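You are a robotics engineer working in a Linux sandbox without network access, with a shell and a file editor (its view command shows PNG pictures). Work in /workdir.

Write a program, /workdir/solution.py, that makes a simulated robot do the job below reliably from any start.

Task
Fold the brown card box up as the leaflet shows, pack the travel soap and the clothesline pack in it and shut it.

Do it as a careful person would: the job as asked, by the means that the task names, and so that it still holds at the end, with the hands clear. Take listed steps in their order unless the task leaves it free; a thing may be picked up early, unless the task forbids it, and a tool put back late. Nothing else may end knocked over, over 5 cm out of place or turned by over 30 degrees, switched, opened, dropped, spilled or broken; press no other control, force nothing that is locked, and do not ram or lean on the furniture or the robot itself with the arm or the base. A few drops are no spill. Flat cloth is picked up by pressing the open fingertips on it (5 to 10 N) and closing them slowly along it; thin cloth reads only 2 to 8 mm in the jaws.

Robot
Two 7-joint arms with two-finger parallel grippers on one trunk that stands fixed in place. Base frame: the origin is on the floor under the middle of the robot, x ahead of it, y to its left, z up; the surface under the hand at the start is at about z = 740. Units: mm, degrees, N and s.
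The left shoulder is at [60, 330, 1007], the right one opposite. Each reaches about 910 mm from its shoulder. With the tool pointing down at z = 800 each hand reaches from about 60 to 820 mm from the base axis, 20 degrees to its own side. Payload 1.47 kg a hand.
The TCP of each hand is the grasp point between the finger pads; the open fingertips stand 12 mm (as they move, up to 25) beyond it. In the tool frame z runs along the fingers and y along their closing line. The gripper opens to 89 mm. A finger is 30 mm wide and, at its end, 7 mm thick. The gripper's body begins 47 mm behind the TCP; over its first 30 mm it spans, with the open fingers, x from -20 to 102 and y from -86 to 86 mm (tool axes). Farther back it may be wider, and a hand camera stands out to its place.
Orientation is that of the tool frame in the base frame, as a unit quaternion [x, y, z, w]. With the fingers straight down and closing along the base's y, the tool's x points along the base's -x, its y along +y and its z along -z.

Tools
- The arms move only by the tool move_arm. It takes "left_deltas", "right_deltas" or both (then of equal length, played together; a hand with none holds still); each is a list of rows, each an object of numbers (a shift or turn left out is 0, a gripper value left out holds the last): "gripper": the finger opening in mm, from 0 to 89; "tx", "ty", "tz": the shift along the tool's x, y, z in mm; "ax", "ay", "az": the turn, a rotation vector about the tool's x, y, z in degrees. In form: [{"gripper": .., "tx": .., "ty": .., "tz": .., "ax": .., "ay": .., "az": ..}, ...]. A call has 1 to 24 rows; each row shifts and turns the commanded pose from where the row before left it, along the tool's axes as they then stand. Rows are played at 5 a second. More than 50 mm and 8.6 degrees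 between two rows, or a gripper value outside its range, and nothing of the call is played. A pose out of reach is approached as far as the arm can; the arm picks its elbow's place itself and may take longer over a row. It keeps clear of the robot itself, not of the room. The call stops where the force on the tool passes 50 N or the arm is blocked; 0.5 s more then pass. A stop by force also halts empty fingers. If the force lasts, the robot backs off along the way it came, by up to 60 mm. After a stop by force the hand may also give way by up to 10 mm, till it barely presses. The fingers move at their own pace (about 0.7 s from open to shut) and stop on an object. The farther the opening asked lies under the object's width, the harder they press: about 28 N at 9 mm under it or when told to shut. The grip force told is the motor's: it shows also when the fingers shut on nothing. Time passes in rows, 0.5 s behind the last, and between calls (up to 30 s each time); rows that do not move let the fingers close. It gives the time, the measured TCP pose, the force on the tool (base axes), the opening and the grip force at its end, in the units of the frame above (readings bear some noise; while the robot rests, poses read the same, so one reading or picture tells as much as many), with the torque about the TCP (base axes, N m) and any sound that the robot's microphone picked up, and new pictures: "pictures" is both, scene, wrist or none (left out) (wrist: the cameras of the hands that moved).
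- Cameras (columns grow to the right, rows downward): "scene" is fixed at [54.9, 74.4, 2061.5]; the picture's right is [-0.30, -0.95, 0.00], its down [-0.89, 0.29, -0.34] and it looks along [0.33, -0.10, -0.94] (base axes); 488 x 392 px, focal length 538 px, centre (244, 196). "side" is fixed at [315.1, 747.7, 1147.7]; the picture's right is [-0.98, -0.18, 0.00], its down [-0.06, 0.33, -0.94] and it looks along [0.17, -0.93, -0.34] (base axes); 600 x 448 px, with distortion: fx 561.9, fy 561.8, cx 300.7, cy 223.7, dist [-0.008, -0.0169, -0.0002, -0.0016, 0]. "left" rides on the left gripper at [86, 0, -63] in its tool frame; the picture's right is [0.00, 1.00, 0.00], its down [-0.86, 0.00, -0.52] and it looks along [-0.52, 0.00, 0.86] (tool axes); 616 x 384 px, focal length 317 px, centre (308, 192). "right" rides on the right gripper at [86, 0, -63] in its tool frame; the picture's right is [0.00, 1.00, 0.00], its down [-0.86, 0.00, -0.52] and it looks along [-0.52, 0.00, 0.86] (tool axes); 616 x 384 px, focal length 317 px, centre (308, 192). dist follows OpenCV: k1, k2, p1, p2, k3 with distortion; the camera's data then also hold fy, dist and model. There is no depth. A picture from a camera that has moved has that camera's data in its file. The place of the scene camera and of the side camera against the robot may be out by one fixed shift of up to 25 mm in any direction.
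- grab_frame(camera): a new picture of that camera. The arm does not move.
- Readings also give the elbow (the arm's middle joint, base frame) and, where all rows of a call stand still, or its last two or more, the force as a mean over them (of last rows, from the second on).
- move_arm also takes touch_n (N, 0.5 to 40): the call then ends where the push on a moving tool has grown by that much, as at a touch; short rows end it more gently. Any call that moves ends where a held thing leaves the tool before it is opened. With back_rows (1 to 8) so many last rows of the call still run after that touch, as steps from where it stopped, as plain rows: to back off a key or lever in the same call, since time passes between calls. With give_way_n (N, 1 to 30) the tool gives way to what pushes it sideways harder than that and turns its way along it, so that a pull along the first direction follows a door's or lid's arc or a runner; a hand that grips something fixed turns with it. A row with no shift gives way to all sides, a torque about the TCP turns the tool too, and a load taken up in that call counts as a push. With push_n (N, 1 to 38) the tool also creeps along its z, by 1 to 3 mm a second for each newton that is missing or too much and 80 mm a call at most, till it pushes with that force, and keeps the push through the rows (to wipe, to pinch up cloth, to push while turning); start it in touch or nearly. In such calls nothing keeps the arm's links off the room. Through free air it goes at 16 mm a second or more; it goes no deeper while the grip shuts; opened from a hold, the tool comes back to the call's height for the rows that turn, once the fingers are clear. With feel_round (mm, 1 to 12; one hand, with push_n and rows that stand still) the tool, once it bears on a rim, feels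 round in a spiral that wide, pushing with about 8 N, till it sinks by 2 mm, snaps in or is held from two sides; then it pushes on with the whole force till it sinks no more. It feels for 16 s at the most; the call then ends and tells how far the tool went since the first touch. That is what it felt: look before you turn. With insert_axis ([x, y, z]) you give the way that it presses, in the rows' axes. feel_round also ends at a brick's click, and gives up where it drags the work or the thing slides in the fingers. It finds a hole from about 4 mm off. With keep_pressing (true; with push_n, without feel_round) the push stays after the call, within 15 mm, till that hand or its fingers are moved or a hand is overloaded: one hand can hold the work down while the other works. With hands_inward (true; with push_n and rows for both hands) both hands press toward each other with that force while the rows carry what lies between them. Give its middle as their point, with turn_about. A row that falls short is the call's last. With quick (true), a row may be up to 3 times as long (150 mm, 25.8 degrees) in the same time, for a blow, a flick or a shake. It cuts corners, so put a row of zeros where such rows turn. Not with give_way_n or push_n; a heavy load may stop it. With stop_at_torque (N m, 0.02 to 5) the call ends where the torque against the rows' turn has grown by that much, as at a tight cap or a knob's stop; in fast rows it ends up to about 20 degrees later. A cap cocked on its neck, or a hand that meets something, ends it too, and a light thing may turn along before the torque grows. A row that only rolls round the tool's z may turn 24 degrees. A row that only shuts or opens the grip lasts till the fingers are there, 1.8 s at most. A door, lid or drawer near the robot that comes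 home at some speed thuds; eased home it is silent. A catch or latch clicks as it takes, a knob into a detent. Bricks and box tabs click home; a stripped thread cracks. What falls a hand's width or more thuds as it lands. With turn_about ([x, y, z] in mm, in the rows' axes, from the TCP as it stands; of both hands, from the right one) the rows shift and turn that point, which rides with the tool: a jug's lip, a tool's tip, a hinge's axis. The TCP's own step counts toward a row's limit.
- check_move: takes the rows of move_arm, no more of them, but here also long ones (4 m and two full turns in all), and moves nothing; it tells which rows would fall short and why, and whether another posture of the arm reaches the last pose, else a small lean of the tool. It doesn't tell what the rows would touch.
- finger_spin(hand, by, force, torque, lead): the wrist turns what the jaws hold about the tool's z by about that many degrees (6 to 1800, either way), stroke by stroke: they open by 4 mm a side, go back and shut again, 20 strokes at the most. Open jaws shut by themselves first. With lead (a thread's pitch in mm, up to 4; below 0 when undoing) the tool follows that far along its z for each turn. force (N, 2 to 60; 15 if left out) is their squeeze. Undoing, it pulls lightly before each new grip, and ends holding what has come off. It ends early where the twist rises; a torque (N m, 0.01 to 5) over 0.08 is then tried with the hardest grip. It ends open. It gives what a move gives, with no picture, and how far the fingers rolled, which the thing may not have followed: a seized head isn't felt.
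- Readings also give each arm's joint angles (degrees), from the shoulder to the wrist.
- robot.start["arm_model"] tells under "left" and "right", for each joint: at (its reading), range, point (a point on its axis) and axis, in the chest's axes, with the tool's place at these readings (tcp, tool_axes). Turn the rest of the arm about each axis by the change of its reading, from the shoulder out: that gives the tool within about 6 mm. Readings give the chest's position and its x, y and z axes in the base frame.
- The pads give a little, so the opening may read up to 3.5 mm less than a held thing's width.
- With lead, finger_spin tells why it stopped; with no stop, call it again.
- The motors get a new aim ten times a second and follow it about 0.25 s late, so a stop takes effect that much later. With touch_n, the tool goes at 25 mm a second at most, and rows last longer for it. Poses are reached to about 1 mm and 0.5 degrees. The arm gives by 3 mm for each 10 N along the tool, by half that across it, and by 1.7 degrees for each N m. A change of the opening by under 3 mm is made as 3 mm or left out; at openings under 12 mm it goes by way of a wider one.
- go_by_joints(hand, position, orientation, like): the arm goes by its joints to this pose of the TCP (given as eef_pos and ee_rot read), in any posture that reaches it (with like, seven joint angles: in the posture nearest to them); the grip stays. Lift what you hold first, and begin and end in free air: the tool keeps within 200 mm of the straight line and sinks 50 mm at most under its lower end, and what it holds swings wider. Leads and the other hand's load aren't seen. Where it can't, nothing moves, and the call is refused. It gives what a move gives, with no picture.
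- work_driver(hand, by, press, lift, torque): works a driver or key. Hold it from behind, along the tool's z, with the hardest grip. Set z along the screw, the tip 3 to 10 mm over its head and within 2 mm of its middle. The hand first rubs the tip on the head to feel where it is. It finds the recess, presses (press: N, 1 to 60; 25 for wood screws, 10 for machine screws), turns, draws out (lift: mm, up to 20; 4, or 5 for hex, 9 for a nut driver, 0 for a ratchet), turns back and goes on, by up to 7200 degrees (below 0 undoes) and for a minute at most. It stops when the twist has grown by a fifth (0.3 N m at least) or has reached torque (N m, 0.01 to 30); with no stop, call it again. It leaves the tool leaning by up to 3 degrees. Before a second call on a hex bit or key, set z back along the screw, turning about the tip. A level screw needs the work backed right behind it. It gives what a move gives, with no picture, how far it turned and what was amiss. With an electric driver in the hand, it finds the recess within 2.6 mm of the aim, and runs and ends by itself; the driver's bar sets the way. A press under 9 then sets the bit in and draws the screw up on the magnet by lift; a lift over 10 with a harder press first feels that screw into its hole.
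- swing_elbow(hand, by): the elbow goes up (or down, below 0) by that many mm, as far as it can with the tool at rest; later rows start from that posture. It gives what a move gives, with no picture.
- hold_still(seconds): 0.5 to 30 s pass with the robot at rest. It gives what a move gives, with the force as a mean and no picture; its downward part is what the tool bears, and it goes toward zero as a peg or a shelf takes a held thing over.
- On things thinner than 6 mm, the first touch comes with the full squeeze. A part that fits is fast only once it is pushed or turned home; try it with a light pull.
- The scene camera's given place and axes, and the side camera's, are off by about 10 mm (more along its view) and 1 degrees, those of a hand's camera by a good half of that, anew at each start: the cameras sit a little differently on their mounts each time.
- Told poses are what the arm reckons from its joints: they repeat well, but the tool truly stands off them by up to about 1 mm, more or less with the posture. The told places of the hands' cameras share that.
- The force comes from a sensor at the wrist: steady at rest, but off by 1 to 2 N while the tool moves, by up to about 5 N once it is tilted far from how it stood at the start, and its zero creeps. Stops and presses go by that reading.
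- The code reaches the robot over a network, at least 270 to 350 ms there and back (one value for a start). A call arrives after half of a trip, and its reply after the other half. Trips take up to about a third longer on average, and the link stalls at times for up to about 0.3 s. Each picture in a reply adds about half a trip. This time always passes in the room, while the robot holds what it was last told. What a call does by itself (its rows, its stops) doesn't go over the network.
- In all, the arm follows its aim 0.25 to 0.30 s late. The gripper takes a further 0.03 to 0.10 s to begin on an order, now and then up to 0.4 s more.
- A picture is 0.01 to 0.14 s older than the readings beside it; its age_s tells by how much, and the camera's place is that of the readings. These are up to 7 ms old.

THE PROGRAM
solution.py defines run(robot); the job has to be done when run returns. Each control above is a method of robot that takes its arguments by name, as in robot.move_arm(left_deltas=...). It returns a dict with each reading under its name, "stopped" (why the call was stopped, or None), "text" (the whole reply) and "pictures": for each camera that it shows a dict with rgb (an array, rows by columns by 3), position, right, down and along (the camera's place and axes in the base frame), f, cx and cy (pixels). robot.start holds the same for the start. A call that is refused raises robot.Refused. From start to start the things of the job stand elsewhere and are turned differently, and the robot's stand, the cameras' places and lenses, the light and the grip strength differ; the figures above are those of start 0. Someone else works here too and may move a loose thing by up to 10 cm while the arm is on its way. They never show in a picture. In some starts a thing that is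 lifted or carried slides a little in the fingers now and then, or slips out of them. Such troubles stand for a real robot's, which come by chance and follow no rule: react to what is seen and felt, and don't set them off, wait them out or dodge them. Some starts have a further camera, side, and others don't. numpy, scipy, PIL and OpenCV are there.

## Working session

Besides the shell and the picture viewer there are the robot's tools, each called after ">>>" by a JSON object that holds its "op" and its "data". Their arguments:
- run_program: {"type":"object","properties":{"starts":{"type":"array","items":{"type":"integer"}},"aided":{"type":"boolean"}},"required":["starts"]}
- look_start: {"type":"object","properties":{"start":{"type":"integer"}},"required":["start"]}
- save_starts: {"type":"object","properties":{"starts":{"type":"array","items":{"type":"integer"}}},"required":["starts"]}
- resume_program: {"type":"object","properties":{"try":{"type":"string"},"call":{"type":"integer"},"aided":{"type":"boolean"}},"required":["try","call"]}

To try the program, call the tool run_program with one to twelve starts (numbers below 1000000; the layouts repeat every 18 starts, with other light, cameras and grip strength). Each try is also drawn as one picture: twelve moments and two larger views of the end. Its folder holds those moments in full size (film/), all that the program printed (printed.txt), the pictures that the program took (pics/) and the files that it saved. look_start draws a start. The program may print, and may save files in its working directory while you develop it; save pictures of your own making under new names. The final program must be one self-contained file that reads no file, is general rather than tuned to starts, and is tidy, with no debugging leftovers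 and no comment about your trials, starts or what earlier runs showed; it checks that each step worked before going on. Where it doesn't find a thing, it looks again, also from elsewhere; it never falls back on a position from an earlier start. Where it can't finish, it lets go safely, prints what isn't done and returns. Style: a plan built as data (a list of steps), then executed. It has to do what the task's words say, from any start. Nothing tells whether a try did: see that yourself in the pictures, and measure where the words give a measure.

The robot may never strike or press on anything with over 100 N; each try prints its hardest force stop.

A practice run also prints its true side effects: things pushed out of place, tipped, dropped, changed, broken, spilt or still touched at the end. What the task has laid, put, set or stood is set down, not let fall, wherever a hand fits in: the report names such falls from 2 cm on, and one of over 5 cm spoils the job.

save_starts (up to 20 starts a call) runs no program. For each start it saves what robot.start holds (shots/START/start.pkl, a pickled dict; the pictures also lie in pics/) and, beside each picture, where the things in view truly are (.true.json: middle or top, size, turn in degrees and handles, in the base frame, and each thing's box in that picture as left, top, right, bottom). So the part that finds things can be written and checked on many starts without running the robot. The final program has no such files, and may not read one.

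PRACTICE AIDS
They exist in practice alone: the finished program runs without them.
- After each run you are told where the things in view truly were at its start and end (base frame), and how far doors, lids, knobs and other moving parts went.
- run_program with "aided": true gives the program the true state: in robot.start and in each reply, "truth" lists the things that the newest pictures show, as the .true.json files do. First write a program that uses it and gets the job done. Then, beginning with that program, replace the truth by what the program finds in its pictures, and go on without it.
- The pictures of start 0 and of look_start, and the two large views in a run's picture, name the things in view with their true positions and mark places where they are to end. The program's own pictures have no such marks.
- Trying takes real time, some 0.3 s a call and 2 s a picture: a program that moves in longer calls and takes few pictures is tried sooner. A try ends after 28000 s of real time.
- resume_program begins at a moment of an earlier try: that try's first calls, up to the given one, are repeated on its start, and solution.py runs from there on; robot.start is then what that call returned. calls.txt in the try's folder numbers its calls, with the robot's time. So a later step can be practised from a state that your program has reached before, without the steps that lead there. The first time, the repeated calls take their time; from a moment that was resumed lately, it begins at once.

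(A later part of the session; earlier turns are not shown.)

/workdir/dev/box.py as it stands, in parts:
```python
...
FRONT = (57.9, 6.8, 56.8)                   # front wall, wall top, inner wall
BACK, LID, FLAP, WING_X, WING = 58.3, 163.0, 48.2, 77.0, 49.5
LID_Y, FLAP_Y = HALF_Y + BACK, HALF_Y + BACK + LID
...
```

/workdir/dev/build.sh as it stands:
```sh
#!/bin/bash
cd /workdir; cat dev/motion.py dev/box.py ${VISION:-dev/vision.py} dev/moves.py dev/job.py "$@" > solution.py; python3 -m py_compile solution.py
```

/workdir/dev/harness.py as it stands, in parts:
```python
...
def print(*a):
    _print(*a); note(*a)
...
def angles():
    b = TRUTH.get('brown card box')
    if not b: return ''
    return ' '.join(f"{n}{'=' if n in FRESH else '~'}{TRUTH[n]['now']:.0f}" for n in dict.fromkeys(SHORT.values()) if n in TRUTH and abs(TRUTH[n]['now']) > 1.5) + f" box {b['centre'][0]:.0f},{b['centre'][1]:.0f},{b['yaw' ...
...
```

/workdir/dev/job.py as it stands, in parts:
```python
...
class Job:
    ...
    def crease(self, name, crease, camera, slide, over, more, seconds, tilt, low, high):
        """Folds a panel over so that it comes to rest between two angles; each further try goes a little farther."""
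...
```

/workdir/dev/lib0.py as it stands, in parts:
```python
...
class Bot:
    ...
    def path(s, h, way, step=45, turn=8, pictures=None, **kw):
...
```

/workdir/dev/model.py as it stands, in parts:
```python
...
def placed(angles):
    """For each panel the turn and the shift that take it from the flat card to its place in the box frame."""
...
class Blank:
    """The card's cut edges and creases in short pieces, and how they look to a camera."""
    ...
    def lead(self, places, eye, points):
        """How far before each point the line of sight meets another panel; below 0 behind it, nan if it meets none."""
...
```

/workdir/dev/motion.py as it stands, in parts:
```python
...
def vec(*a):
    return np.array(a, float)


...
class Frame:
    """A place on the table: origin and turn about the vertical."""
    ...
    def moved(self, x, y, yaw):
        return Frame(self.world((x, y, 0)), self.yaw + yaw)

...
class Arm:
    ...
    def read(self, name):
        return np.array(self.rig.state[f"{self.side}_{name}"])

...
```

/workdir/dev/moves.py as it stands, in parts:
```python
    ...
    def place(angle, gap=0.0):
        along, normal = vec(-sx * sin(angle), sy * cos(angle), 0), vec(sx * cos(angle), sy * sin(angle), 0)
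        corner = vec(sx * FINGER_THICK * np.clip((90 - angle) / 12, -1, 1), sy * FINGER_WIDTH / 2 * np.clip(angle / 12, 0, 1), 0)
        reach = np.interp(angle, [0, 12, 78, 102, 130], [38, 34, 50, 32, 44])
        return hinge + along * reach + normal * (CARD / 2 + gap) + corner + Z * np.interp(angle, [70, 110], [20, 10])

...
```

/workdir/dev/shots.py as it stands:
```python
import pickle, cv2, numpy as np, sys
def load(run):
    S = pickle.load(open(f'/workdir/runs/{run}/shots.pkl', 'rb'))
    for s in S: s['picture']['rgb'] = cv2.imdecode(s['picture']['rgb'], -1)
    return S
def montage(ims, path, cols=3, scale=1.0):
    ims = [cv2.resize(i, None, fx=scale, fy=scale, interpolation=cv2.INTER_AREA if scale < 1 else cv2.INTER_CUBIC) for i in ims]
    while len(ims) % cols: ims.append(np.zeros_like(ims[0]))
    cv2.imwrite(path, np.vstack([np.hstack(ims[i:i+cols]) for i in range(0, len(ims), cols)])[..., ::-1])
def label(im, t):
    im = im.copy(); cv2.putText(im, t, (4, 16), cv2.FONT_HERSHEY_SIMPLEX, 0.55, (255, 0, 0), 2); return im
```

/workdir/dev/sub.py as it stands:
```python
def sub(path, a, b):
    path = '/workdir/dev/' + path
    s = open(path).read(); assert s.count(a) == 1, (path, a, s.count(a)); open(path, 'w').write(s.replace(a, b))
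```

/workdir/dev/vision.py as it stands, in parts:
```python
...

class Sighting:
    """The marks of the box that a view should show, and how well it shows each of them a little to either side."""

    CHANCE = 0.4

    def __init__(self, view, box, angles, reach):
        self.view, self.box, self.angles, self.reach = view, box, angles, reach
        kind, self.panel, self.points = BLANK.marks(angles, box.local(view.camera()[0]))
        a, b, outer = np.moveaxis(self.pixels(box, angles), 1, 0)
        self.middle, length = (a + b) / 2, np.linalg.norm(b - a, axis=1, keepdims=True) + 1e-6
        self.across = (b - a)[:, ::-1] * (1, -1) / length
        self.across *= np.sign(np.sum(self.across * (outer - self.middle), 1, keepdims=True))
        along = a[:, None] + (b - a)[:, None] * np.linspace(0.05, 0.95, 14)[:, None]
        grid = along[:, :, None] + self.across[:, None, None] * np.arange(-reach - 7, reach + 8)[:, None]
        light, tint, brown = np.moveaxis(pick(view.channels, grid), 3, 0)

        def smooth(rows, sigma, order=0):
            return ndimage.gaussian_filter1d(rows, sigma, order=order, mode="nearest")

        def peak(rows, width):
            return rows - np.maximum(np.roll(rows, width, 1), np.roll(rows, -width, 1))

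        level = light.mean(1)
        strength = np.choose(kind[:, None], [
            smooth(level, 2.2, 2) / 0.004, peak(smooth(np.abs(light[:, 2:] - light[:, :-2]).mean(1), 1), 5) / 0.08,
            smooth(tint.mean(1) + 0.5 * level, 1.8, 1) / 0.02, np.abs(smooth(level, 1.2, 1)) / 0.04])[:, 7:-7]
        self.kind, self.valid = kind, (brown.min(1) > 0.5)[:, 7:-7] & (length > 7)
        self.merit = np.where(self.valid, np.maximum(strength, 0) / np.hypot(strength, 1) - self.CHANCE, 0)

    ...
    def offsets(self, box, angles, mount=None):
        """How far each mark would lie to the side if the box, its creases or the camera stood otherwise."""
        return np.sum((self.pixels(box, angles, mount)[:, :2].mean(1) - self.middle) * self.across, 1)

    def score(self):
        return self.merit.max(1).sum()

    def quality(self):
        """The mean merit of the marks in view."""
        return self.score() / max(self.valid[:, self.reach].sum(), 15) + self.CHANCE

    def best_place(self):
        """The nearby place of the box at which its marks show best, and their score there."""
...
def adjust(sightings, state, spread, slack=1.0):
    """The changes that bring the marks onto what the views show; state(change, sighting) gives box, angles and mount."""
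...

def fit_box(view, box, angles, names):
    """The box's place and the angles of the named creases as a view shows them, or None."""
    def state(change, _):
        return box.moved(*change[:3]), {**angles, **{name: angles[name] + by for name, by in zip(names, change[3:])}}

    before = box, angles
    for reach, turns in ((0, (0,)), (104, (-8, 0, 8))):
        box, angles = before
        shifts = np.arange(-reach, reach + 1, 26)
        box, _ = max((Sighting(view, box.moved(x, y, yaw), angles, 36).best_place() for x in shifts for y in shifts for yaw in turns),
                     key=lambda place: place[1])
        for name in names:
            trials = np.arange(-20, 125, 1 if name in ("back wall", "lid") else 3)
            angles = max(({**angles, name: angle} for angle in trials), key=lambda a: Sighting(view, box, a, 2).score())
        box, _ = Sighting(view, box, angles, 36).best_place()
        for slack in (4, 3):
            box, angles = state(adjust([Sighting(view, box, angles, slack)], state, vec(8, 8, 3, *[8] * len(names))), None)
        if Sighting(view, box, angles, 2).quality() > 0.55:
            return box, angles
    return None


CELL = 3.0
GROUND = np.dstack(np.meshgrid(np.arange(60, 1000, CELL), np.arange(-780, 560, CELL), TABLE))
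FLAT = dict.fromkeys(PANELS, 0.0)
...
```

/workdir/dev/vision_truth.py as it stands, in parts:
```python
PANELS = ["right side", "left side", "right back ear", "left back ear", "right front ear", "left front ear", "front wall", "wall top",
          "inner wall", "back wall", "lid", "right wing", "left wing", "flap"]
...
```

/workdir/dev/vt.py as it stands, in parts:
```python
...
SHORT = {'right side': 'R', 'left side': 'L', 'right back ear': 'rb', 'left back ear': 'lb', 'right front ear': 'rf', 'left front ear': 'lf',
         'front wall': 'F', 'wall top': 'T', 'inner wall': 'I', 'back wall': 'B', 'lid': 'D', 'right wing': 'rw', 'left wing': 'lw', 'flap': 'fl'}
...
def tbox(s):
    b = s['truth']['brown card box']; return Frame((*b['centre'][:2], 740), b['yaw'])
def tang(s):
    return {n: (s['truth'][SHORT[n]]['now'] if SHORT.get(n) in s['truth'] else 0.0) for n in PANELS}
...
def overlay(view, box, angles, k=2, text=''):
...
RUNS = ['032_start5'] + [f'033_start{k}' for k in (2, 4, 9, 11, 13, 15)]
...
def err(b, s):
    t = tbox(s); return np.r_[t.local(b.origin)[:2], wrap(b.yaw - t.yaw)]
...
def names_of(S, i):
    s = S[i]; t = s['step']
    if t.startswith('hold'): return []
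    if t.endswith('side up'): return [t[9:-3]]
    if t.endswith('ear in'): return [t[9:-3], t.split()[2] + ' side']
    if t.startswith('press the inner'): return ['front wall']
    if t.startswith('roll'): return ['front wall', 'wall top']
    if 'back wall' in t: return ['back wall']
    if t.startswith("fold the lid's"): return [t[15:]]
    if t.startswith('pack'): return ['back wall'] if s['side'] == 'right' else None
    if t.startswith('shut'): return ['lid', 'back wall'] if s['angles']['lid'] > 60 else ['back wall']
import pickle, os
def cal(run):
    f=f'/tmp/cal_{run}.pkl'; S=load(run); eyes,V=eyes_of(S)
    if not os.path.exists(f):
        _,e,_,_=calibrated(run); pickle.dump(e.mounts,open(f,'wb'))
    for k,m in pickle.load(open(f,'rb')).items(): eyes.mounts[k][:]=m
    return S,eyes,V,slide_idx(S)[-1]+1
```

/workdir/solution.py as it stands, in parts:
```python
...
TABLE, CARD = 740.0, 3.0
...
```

View /workdir/view/a.png

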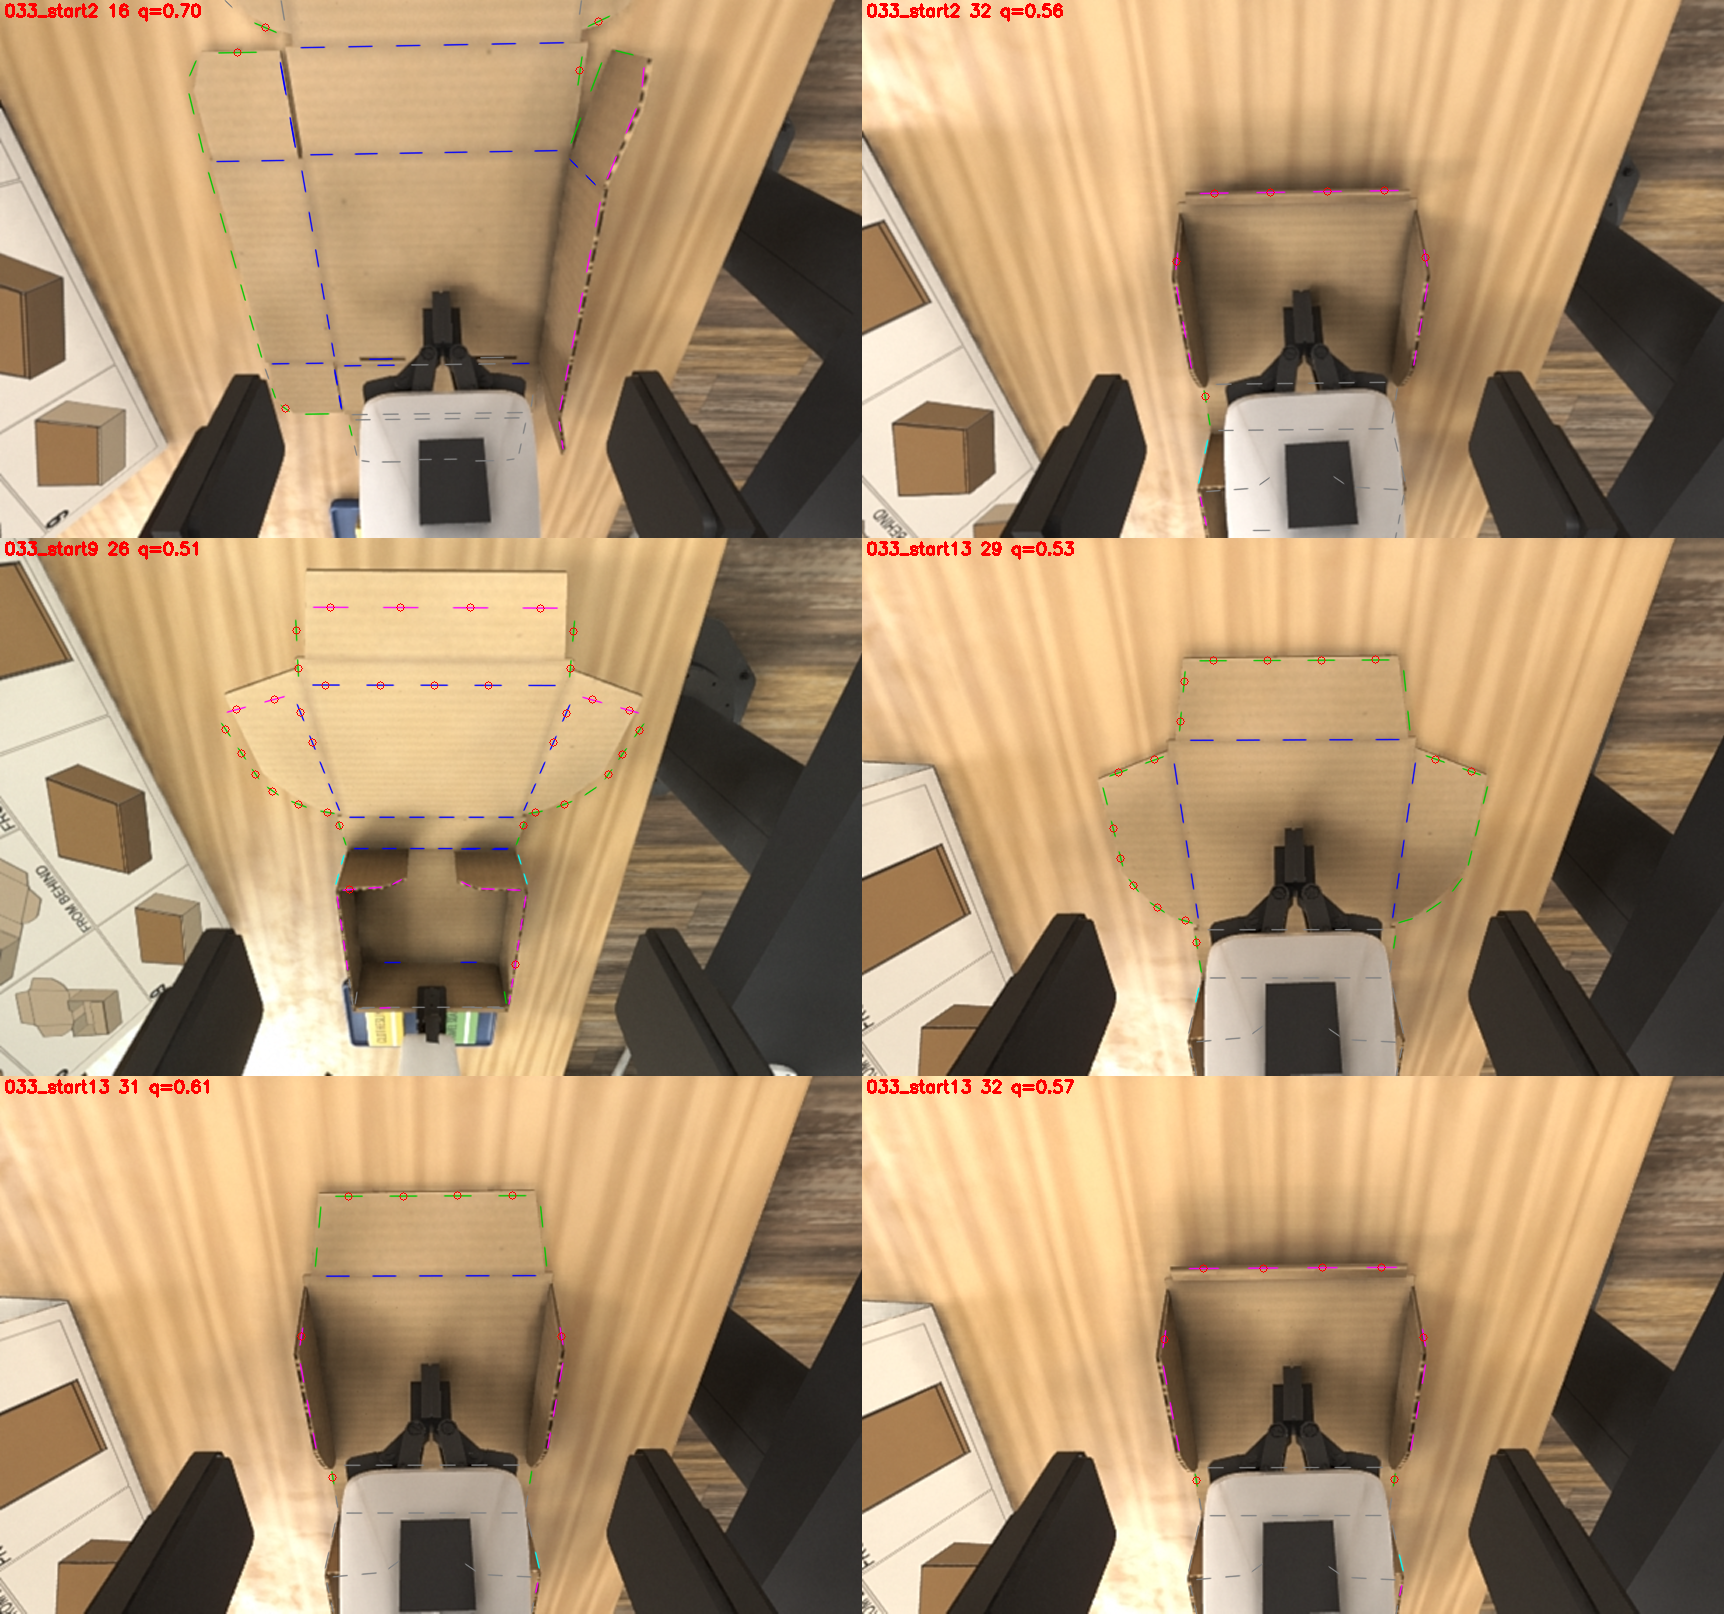

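```bash
cd /workdir && cat > /tmp/e.py <<'E'
exec(open('/workdir/dev/vt.py').read())
np.set_printoptions(precision=2)
acc={}
orig=Blank.marks
def allmarks(self, angles, eye):
    places = placed(angles)
    R, t = (part[self.panel] for part in places)
    bend = np.array([angles[name] for name in PANELS])[self.panel]
    middle, out = np.einsum("nij,nj->ni", R, self.ends.mean(1)) + t, np.einsum("nij,nj->ni", R, self.out)
    sight = (eye - middle) / np.linalg.norm(eye - middle, axis=1, keepdims=True)
    face, cut = np.sum(R[..., 2] * sight, 1), np.sum(out * sight, 1)
    beyond, low = self.lead(places, eye, middle + out * 7), middle[:, 2] < 8
    slit = ~self.crease & low & (np.abs(beyond) < 5)
    shown = ~(self.lead(places, eye, middle+sight*2) > 4)
    cls=[]
    for k in range(len(face)):
        if self.crease[k]: c='crease '+('flat' if abs(bend[k])<35 else 'bent')+(' in' if face[k]>0.3 else ' out' if face[k]<-.3 else ' edgeon')+('' if abs(bend[k])<35 else ' vis' if cut[k]-face[k]>-.3 else ' hid')
        elif slit[k]: c='slit'
        else: c=('low ' if low[k] else 'high ')+('corr ' if abs(self.out[k,0])>.5 else 'plain ')+('c>.7' if cut[k]>.7 else 'c>.35' if cut[k]>.35 else 'c>0' if cut[k]>0 else 'c<0')+(' table' if np.isnan(beyond[k]) else ' card')
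        cls.append(c)
    global CL; CL=np.array(cls)[shown]
    points = np.concatenate([self.ends, (self.ends.mean(1) + self.out)[:, None]], 1)+(self.out*slit[:,None]*1.5)[:,None]
    return np.full(shown.sum(),KIND), self.panel[shown], points[shown]
for run in RUNS:
    S,eyes,V,first=cal(run)
    for i in range(first-4,len(S)):
        if i>=first and names_of(S,i) is None: continue
        s=S[i]; a=tang(s); b=tbox(s)
        if s['truth']['brown card box']['tilt']>1: a['back wall']=0
        Blank.marks=orig
        if Sighting(V[i],b,a,3).quality()<.5: continue
        b=b.moved(*adjust([Sighting(V[i],b,a,4)],lambda c,_:(b.moved(*c),a),vec(2,2,1)))
        Blank.marks=allmarks
        ms=[]
        for KIND in range(4):
            g=Sighting(V[i],b,a,24); m=g.merit+.4
            ms.append((m[:,21:28].max(1), (m[:,6:13].max(1)+m[:,36:43].max(1))/2))
        ok=g.valid[:,[9,24,39]].all(1)
        for k in np.flatnonzero(ok): acc.setdefault(CL[k],[]).append(np.array([[m[0][k] for m in ms],[m[1][k] for m in ms]]))
for c in sorted(acc):
    a=np.array(acc[c])
    if len(a)>25: print(f'{c:28s} n={len(a):4d} true', a[:,0].mean(0), 'p20', np.percentile(a[:,0],20,axis=0), 'off', a[:,1].mean(0))
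E
python3 /tmp/e.py 2>&1 | grep -v Warn
```

```text
crease bent edgeon hid       n=1200 true [0.96 0.12 0.31 0.82] p20 [0.96 0.   0.   0.75] off [0.24 0.15 0.26 0.53]
crease bent edgeon vis       n= 229 true [0.74 0.12 0.27 0.93] p20 [0.4  0.   0.   0.91] off [0.36 0.08 0.39 0.48]
crease bent in hid           n= 727 true [0.96 0.17 0.61 0.83] p20 [0.97 0.04 0.44 0.75] off [0.21 0.09 0.22 0.41]
crease bent in vis           n= 108 true [0.85 0.1  0.08 0.97] p20 [0.9  0.   0.   0.96] off [0.38 0.05 0.37 0.46]
crease bent out hid          n=  69 true [0.89 0.03 0.4  0.8 ] p20 [0.91 0.   0.   0.73] off [0.32 0.05 0.17 0.33]
crease bent out vis          n= 373 true [0.76 0.04 0.4  0.78] p20 [0.56 0.   0.09 0.57] off [0.57 0.1  0.38 0.53]
crease flat edgeon           n= 103 true [0.83 0.13 0.45 0.67] p20 [0.75 0.   0.32 0.57] off [0.52 0.22 0.28 0.58]
crease flat in               n=3909 true [0.81 0.06 0.32 0.5 ] p20 [0.75 0.   0.2  0.37] off [0.21 0.04 0.08 0.2 ]
high corr c<0 card           n= 174 true [0.97 0.24 0.61 0.89] p20 [0.97 0.   0.07 0.86] off [0.19 0.17 0.3  0.52]
high corr c<0 table          n= 336 true [0.77 0.09 0.35 0.62] p20 [0.59 0.   0.06 0.38] off [0.27 0.09 0.17 0.35]
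high corr c>.35 card         n=  96 true [0.69 0.77 0.29 0.82] p20 [0.27 0.63 0.   0.71] off [0.15 0.04 0.29 0.32]
high corr c>.35 table        n= 842 true [0.93 0.74 0.81 0.94] p20 [0.95 0.59 0.74 0.94] off [0.51 0.08 0.25 0.48]
high corr c>.7 card          n= 442 true [0.75 0.68 0.05 0.79] p20 [0.43 0.27 0.   0.59] off [0.42 0.09 0.36 0.43]
high corr c>.7 table         n=1021 true [0.94 0.88 0.76 0.94] p20 [0.95 0.86 0.67 0.93] off [0.4  0.05 0.29 0.43]
high plain c<0 card          n=  33 true [0.95 0.24 0.53 0.86] p20 [0.93 0.11 0.18 0.8 ] off [0.4  0.25 0.03 0.48]
high plain c<0 table         n= 103 true [0.82 0.07 0.62 0.72] p20 [0.58 0.   0.42 0.35] off [0.22 0.06 0.11 0.26]
high plain c>.35 table       n=  68 true [0.53 0.12 0.39 0.45] p20 [0.08 0.   0.03 0.07] off [0.3  0.07 0.1  0.35]
high plain c>.7 card         n=  56 true [0.72 0.02 0.41 0.71] p20 [0.24 0.   0.01 0.2 ] off [0.32 0.02 0.06 0.32]
high plain c>.7 table        n= 119 true [0.93 0.12 0.75 0.93] p20 [0.92 0.   0.64 0.91] off [0.43 0.05 0.25 0.49]
high plain c>0 card          n= 164 true [0.84 0.15 0.4  0.76] p20 [0.85 0.   0.13 0.58] off [0.14 0.02 0.18 0.23]
low corr c<0 card            n= 230 true [0.92 0.22 0.33 0.85] p20 [0.96 0.02 0.   0.75] off [0.16 0.02 0.27 0.49]
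low corr c<0 table           n=1688 true [0.72 0.06 0.51 0.52] p20 [0.56 0.   0.41 0.33] off [0.32 0.04 0.07 0.27]
low corr c>0 table           n= 176 true [0.92 0.23 0.54 0.7 ] p20 [0.88 0.08 0.45 0.56] off [0.27 0.09 0.07 0.2 ]
low plain c<0 card           n= 138 true [0.98 0.11 0.61 0.88] p20 [0.97 0.02 0.55 0.78] off [0.1  0.03 0.28 0.54]
low plain c<0 table          n= 455 true [0.61 0.04 0.46 0.43] p20 [0.44 0.   0.32 0.25] off [0.16 0.04 0.07 0.16]
low plain c>.35 table        n=  42 true [0.99 0.45 0.59 0.93] p20 [0.98 0.04 0.49 0.88] off [0.22 0.12 0.05 0.17]
low plain c>0 table          n= 166 true [0.94 0.05 0.29 0.83] p20 [0.95 0.   0.   0.79] off [0.13 0.03 0.15 0.19]
slit                         n= 713 true [0.98 0.27 0.58 0.9 ] p20 [0.97 0.04 0.3  0.82] off [0.15 0.05 0.12 0.2 ]
```

```bash
cd /workdir && python3 - <<'E'
import sys; sys.path.insert(0,'dev')
from sub import sub
s=open('dev/model.py').read()
a=s.index("        slit = ~self.crease & low"); b=s.index("        points = np.concatenate([self.ends")
s=s[:a]+'''        bent = self.crease & (bend > 45)
        cases = (                           # when, kind, and where: towards the inner face and outwards, in half thicknesses
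            (bent & (cut - face > -0.3), self.FOLD, -1, 1),
            (bent & (face > 0.1) & (cut < -0.1), self.BAND, 1, -1),
            (self.crease & ~bent & (np.abs(face) > 0.25), self.BAND, np.sign(face), 0),
            (self.crease, -1, 0, 0),
            (low & (np.abs(beyond) < 5), self.BAND, np.sign(face), 1),
            (~low & (cut > 0.35) & (np.abs(self.out[:, 0]) > 0.5), self.RIM, 0, 0),
            (cut > 0.1, self.BAND, 0, 0),
            (np.isnan(beyond) & (np.abs(face) > 0.3), self.EDGE, np.sign(face), 0))
        when, *values = zip(*cases)
        kind, lift, spread = (np.select(when, choices, -1) for choices in values)
        shift = (Z * lift[:, None] + self.out * spread[:, None]) * CARD / 2
'''+s[b:]
open('dev/model.py','w').write(s)
sub('vision.py','''    CHANCE = 0.4
''','''    CHANCE = vec(0.5, 0.35, 0.25, 0.6)      # for each kind of mark, the strength that tells neither for nor against it
''')
sub('vision.py','''np.hypot(strength, 1) - self.CHANCE, 0)''','''np.hypot(strength, 1) - self.CHANCE[kind, None], 0)''')
sub('vision.py','''self.valid[:, self.reach].sum(), 15) + self.CHANCE''','''self.valid[:, self.reach].sum(), 15)''')
sub('vision.py','''    def score(self):
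        return self.merit.max(1).sum()
''','''    def score(self, loose=()):
        """The merit of the marks that do not hang on these creases."""
        firm = np.abs(self.offsets(self.box, bent(self.angles, loose, [5] * len(loose)))) < 2 if loose else True
        return np.sum(self.merit.max(1) * firm)
''')
s=open('dev/vision.py').read()
a=s.index("def fit_box"); b=s.index("CELL = 3.0")
s=s[:a]+'''def fit_box(view, box, angles, names):
    """The box's place and the angles of the named creases as a view shows them, or None; what is given is only expected."""
    def state(change, _):
        return box.moved(*change[:3]), bent(angles, names, change[3:])

    expected = box, angles
    for reach, turns in ((0, (0,)), (104, (-8, 0, 8))):
        box, angles = expected
        shifts = np.arange(-reach, reach + 1, 26)
        box, _ = max((Sighting(view, box.moved(x, y, yaw), angles, 36).best_place() for x in shifts for y in shifts for yaw in turns),
                     key=lambda place: place[1])
        for i, name in enumerate(names):
            trials = np.arange(-16 if "ear" in name else -2, 125, 1 if name in ("back wall", "lid") else 2)
            angles = max(({**angles, name: angle} for angle in trials),
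                         key=lambda a: Sighting(view, box, a, 3).score(names[i + 1:]) - min(abs(a[name] - angles[name]) / 20, 1))
        for slack in (5, 3, 3):
            box, angles = state(adjust([Sighting(view, box, angles, slack)], state, vec(8, 8, 3, *[8] * len(names))), None)
        if Sighting(view, box, angles, 2).quality() > 0.15:
            return box, angles
    return None


'''+s[b:]
s=s.replace('''class Sighting:''','''def bent(angles, names, changes):
    return {**angles, **{name: angles[name] + by for name, by in zip(names, changes)}}


class Sighting:''')
open('dev/vision.py','w').write(s)
sub('model.py',"bent = self.crease & (bend > 45)","corner = self.crease & (bend > 45)")
sub('model.py',"(bent & (cut - face","(corner & (cut - face")
sub('model.py',"(bent & (face > 0.1)","(corner & (face > 0.1)")
sub('model.py',"self.crease & ~bent &","self.crease & ~corner &")
sub('vt.py',"if 'back wall' in t: return ['back wall']","if 'back wall' in t: return ['back wall', 'lid']")
sub('vt.py',"return ['back wall'] if s['side'] == 'right' else None","return ['back wall', 'lid'] if s['side'] == 'right' else None")
sub('vt.py',"return ['lid', 'back wall'] if s['angles']['lid'] > 60 else ['back wall']","return ['lid'] if s['angles']['lid'] > 60 else ['back wall', 'lid']")
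E
cat >> dev/vt.py <<'E'
def expected(S, i, a):
    """what the job would expect at shot i, given what it measured before"""
    s = S[i]; t = s['step']; n = names_of(S, i); a = dict(a); nth = sum(x['step'] == t for x in S[:i])
    if t.endswith('side up'):
        a[n[0]] = 87
        for w in ('back', 'front'): a[f'{n[0].split()[0]} {w} ear'] = -12
    if t.endswith('ear in'): a[n[0]] = 87
    if t.startswith('press the inner'): a.update(dict.fromkeys(("front wall", "wall top", "inner wall", "left side", "right side", "left front ear", "right front ear"), 89.5))
    if 'back wall' in t and s['side'] == 'right': a['back wall'] = 27 if nth == 1 else 3
    if t.startswith('hold the lid') and s['side'] == 'right': a['back wall'] = a['lid'] = 0
    if t.startswith("fold the lid's"): a[n[0]] = 62 if 'flap' in t else 94
    if t.startswith('shut') and n == ['lid']: a.update({'back wall': 88.5, 'lid': 91.5, 'flap': 90, 'left back ear': 89, 'right back ear': 89, 'left wing': 90, 'right wing': 90})
    return a
E
cat > /tmp/c.py <<'E'
exec(open('/workdir/dev/vt.py').read())
from multiprocessing import Pool
cv2.setNumThreads(1)
def one(run):
    S, eyes, V, first = cal(run); out=[]; ims=[]; a=FLAT
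    for i in range(first, len(S)):
        names = names_of(S, i)
        if names is None: continue
        s=S[i]; t=time.time(); a=expected(S,i,a)
        r = fit_box(V[i], Frame(*s['box']), a, names); ta=tang(s)
        if r is None:
            out.append(f"{i:2d} {s['step'][:22]:22s} NONE q(truth)={Sighting(V[i],tbox(s),ta,2).quality():.2f}"); ims.append(overlay(V[i],tbox(s),ta,1,f'{run} {i} truth')); continue
        b,a=r; q=Sighting(V[i],b,a,2).quality(); e=err(b,s)
        bad = max(abs(e[:2]))>2.2 or abs(e[2])>1 or q<.24 or any(abs(a[n]-ta[n])>3 for n in names)
        if bad or len(sys.argv)==2: out.append(f"{i:2d} {s['step'][:22]:22s} {s['side'][0]} {e} q={q:.2f} "+' '.join(f"{SHORT[n]} {a[n]:.1f}/{ta[n]:.0f}" for n in names)+f" {time.time()-t:.1f}s")
        if bad: ims.append(overlay(V[i],b,a,1,f'{run} {i} fit'))
    return run,out,ims
with Pool(2) as p: R=p.map(one, sys.argv[1:] or RUNS)
ims=[]
for run,out,im in R:
    print(run); print('\n'.join(out)); ims+=im
if ims: montage(ims[:12],'/workdir/view/a.png',3,1)
E
rm -f /tmp/cal_*; OMP_NUM_THREADS=1 python3 /tmp/c.py 2>&1 | grep -v Warn
```

```text
032_start5
24 fold the back wall up  r [-0.1  0.   0.4] q=0.25 B 23.9/25 D 0.7/6 1.0s
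25 fold the back wall up  r [-0.3 -0.9  0.4] q=0.27 B -1.3/4 D 5.2/-2 1.0s
26 hold the lid down with NONE q(truth)=0.19
27 hold the lid down with r [1.7 2.9 0.9] q=0.31  0.1s
28 fold the lid's right w r [1.4 3.5 0.7] q=0.32 rw -0.3/0 0.3s
29 fold the lid's right w r [1.9 3.7 1.1] q=0.33 rw 93.7/96 0.4s
30 fold the lid's left wi r [1.6 3.5 1. ] q=0.37 lw 95.7/94 0.4s
31 fold the lid's flap    r [ -2.5 -14.6   0.1] q=0.25 fl 51.1/61 0.3s
33 raise the back wall an r [-0.6 -0.5  0.4] q=0.33 B 25.8/27 D 1.5/6 0.8s
40 pack the travel soap   r [-1.  -2.4  0.1] q=0.32 B 23.2/27 D 5.5/-1 1.0s
42 shut the lid           l [-1.1 -0.1  0.1] q=0.42 B 29.4/27 D -9.2/-1 1.1s
43 shut the lid           NONE q(truth)=0.24
44 shut the lid           NONE q(truth)=0.23
45 shut the lid           l [-1.   0.5  0.1] q=0.24 D 95.0/94 0.5s
033_start2
26 fold the back wall up  r [ 1.1 -1.5  0.1] q=0.29 B 23.7/26 D 0.1/6 1.0s
29 hold the lid down with r [1.2 2.5 0.3] q=0.33  0.1s
32 fold the lid's flap    r [ 0.2 -0.7  0.3] q=0.43 fl 58.4/62 0.3s
34 raise the back wall an r [ 0.4 -2.9 -0.6] q=0.35 B 24.7/27 D -1.3/6 0.9s
39 pack the travel soap   r [ 0.7 -0.7  0.1] q=0.40 B 29.8/27 D -5.5/-1 1.0s
43 pack the clothesline p r [ 1.1 -1.9  0.1] q=0.35 B 30.7/27 D -7.1/-1 0.9s
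45 shut the lid           l [-0.5 -0.1 -0.4] q=0.41 B 29.5/27 D -8.6/-1 1.0s
033_start4
21 hold the floor down wi l [-1.  -2.5 -0.6] q=0.40  0.1s
22 fold the left front ea l [-1.5 -2.9 -0.7] q=0.38 lf 87.7/85 L 84.5/84 0.7s
23 fold the right front e l [-1.6 -3.  -0.8] q=0.38 rf 90.4/88 R 82.7/84 0.7s
24 press the inner wall's NONE q(truth)=0.40
033_start9
26 fold the back wall up  r [ 0.1 -2.2 -0.1] q=0.29 B 24.8/26 D -1.6/6 0.9s
29 hold the lid down with r [0.3 2.7 0.1] q=0.29  0.1s
30 fold the lid's right w r [-0.8  2.4 -0.1] q=0.32 rw 91.5/92 0.3s
32 fold the lid's flap    r [ 1.1 -0.9  0.4] q=0.45 fl 58.6/62 0.5s
34 raise the back wall an r [ 0.1 -3.3  0.1] q=0.35 B 25.9/28 D 2.6/6 0.9s
37 pack the travel soap   r [ 0.2 -1.9  0.1] q=0.35 B 33.3/28 D -9.2/-1 0.8s
41 pack the clothesline p r [ 0.  -2.4  0.1] q=0.41 B 26.3/28 D 1.3/-1 0.8s
44 shut the lid           l [ 0.6  4.2 -0.4] q=0.21 D 93.2/92 0.4s
033_start11
26 fold the back wall up  r [ 1.4  0.1 -0.1] q=0.30 B 24.3/26 D 0.2/6 0.9s
29 hold the lid down with r [ 0.3  3.8 -0.3] q=0.31  0.1s
30 fold the lid's right w r [-0.2  3.7 -0.3] q=0.34 rw 92.2/92 0.4s
31 fold the lid's left wi r [-0.2  3.5 -0.3] q=0.41 lw 94.9/94 0.3s
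32 fold the lid's flap    r [0.8 2.5 0. ] q=0.42 fl 60.9/62 0.3s
37 pack the travel soap   r [0.5 1.7 0. ] q=0.39 B 29.7/27 D -4.7/-1 1.0s
41 pack the clothesline p r [ 0.6 -1.8  0. ] q=0.36 B 24.0/27 D 3.9/-1 0.9s
033_start13
16 fold the right side up r [-2.2 -0.3  0.7] q=0.32 R 86.0/87 0.4s
18 fold the left back ear r [-2.5 -0.9  0.6] q=0.39 lb 86.1/86 L 86.4/86 0.7s
20 hold the floor down wi r [-2.8 -0.6  0.5] q=0.32  0.1s
26 fold the back wall up  r [-0.8 -0.5  0.4] q=0.33 B 25.6/26 D -1.6/6 0.9s
29 hold the lid down with r [1.1 2.4 0.7] q=0.29  0.1s
31 fold the lid's left wi r [-0.2  2.7  0.5] q=0.43 lw 95.0/94 0.3s
32 fold the lid's flap    r [ 2.4 -0.3  1.2] q=0.46 fl 59.1/62 0.4s
34 raise the back wall an r [-0.1  0.6  0.4] q=0.40 B 27.3/26 D -4.4/6 0.8s
44 shut the lid           l [0.5 0.3 0.3] q=0.20 D 93.2/92 0.4s
033_start15
24 fold the back wall up  r [-1.4 -1.6 -0. ] q=0.47 B 38.5/26 D 15.8/6 0.9s
```

```bash
cd /workdir && python3 - <<'E'
import sys; sys.path.insert(0,'dev')
from sub import sub
sub('vision.py','''    def score(self, loose=()):
        """The merit of the marks that do not hang on these creases."""
        firm = np.abs(self.offsets(self.box, bent(self.angles, loose, [5] * len(loose)))) < 2 if loose else True
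        return np.sum(self.merit.max(1) * firm)
''','''    def score(self):
        return self.merit.max(1).sum()
''')
sub('vision.py','''def bent(angles, names, changes):
    return {**angles, **{name: angles[name] + by for name, by in zip(names, changes)}}


''','')
sub('vision.py','bent(angles, names, change[3:])','{**angles, **{name: angles[name] + by for name, by in zip(names, change[3:])}}')
sub('vision.py','for i, name in enumerate(names):','for name in names:')
sub('vision.py','.score(names[i + 1:])','.score()')
sub('box.py','58.3, 163.0, 48.2, 77.0','58.3, 163.0, 49.5, 77.0')
s=open('dev/vt.py').read().replace("['back wall', 'lid']","['back wall']"); open('dev/vt.py','w').write(s)
E
rm -f /tmp/cal_*; OMP_NUM_THREADS=1 python3 /tmp/c.py 2>&1 | grep -v Warn
cat > /tmp/d.py <<'E'
exec(open('/workdir/dev/vt.py').read())
ims=[]
for run,idx in (('033_start2',(46,)),('033_start9',(44,)),('033_start13',(44,20)),('032_start5',(26,)),('033_start4',(23,))):
    S,eyes,V,first=cal(run)
    for i in idx:
        a=tang(S[i]); 
        ims.append(overlay(V[i],tbox(S[i]),a,1.4,f'{run} {i}'))
montage(ims,'/workdir/view/a.png',2,1)
E
python3 /tmp/d.py
```

```text
032_start5
26 hold the lid down with l [0.6 1.8 0.4] q=0.18  0.1s
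29 fold the lid's right w r [1.5 2.3 0.9] q=0.33 rw 93.9/96 0.4s
30 fold the lid's left wi r [1.1 2.3 0.9] q=0.36 lw 95.7/94 0.3s
31 fold the lid's flap    r [ -3.1 -16.6  -0.1] q=0.23 fl 49.2/61 0.4s
43 shut the lid           NONE q(truth)=0.24
44 shut the lid           NONE q(truth)=0.23
45 shut the lid           l [-1.   0.5  0.1] q=0.24 D 95.0/94 0.6s
033_start2
27 fold the back wall up  r [ 1.2 -1.9 -0.1] q=0.28 B 0.1/3 0.5s
32 fold the lid's flap    r [ 0.2 -0.7  0.3] q=0.43 fl 58.7/62 0.3s
39 pack the travel soap   r [ 0.4 -2.4 -0.5] q=0.41 B 24.7/27 0.5s
033_start4
21 hold the floor down wi l [-1.  -2.4 -0.6] q=0.40  0.1s
22 fold the left front ea l [-1.5 -2.9 -0.7] q=0.38 lf 87.7/85 L 84.4/84 0.7s
23 fold the right front e l [-1.5 -3.1 -0.7] q=0.38 rf 90.5/88 R 82.8/84 0.6s
24 press the inner wall's NONE q(truth)=0.41
033_start9
26 fold the back wall up  r [ 0.2 -2.9 -0.1] q=0.29 B 23.7/26 0.5s
34 raise the back wall an r [-0.1 -2.4  0.1] q=0.39 B 26.9/28 0.5s
37 pack the travel soap   r [ 0.3 -2.6 -0.4] q=0.35 B 25.2/28 0.4s
41 pack the clothesline p r [ 0.  -3.2 -0.4] q=0.36 B 24.9/28 0.4s
44 shut the lid           l [ 0.6  4.2 -0.4] q=0.21 D 93.2/92 0.4s
033_start11
29 hold the lid down with r [ 0.3  2.5 -0.3] q=0.31  0.1s
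30 fold the lid's right w r [ 0.3  2.3 -0.3] q=0.34 rw 92.4/92 0.4s
32 fold the lid's flap    r [ 0.8  2.3 -0. ] q=0.42 fl 60.9/62 0.4s
033_start13
16 fold the right side up r [-2.2 -0.3  0.7] q=0.32 R 86.0/87 0.4s
18 fold the left back ear r [-2.4 -0.8  0.6] q=0.39 lb 86.1/86 L 86.4/86 0.7s
20 hold the floor down wi r [-2.7 -0.6  0.5] q=0.32  0.1s
32 fold the lid's flap    r [ 2.5 -0.2  1.1] q=0.46 fl 59.4/62 0.4s
44 shut the lid           l [0.5 0.4 0.3] q=0.20 D 93.2/92 0.5s
033_start15
```

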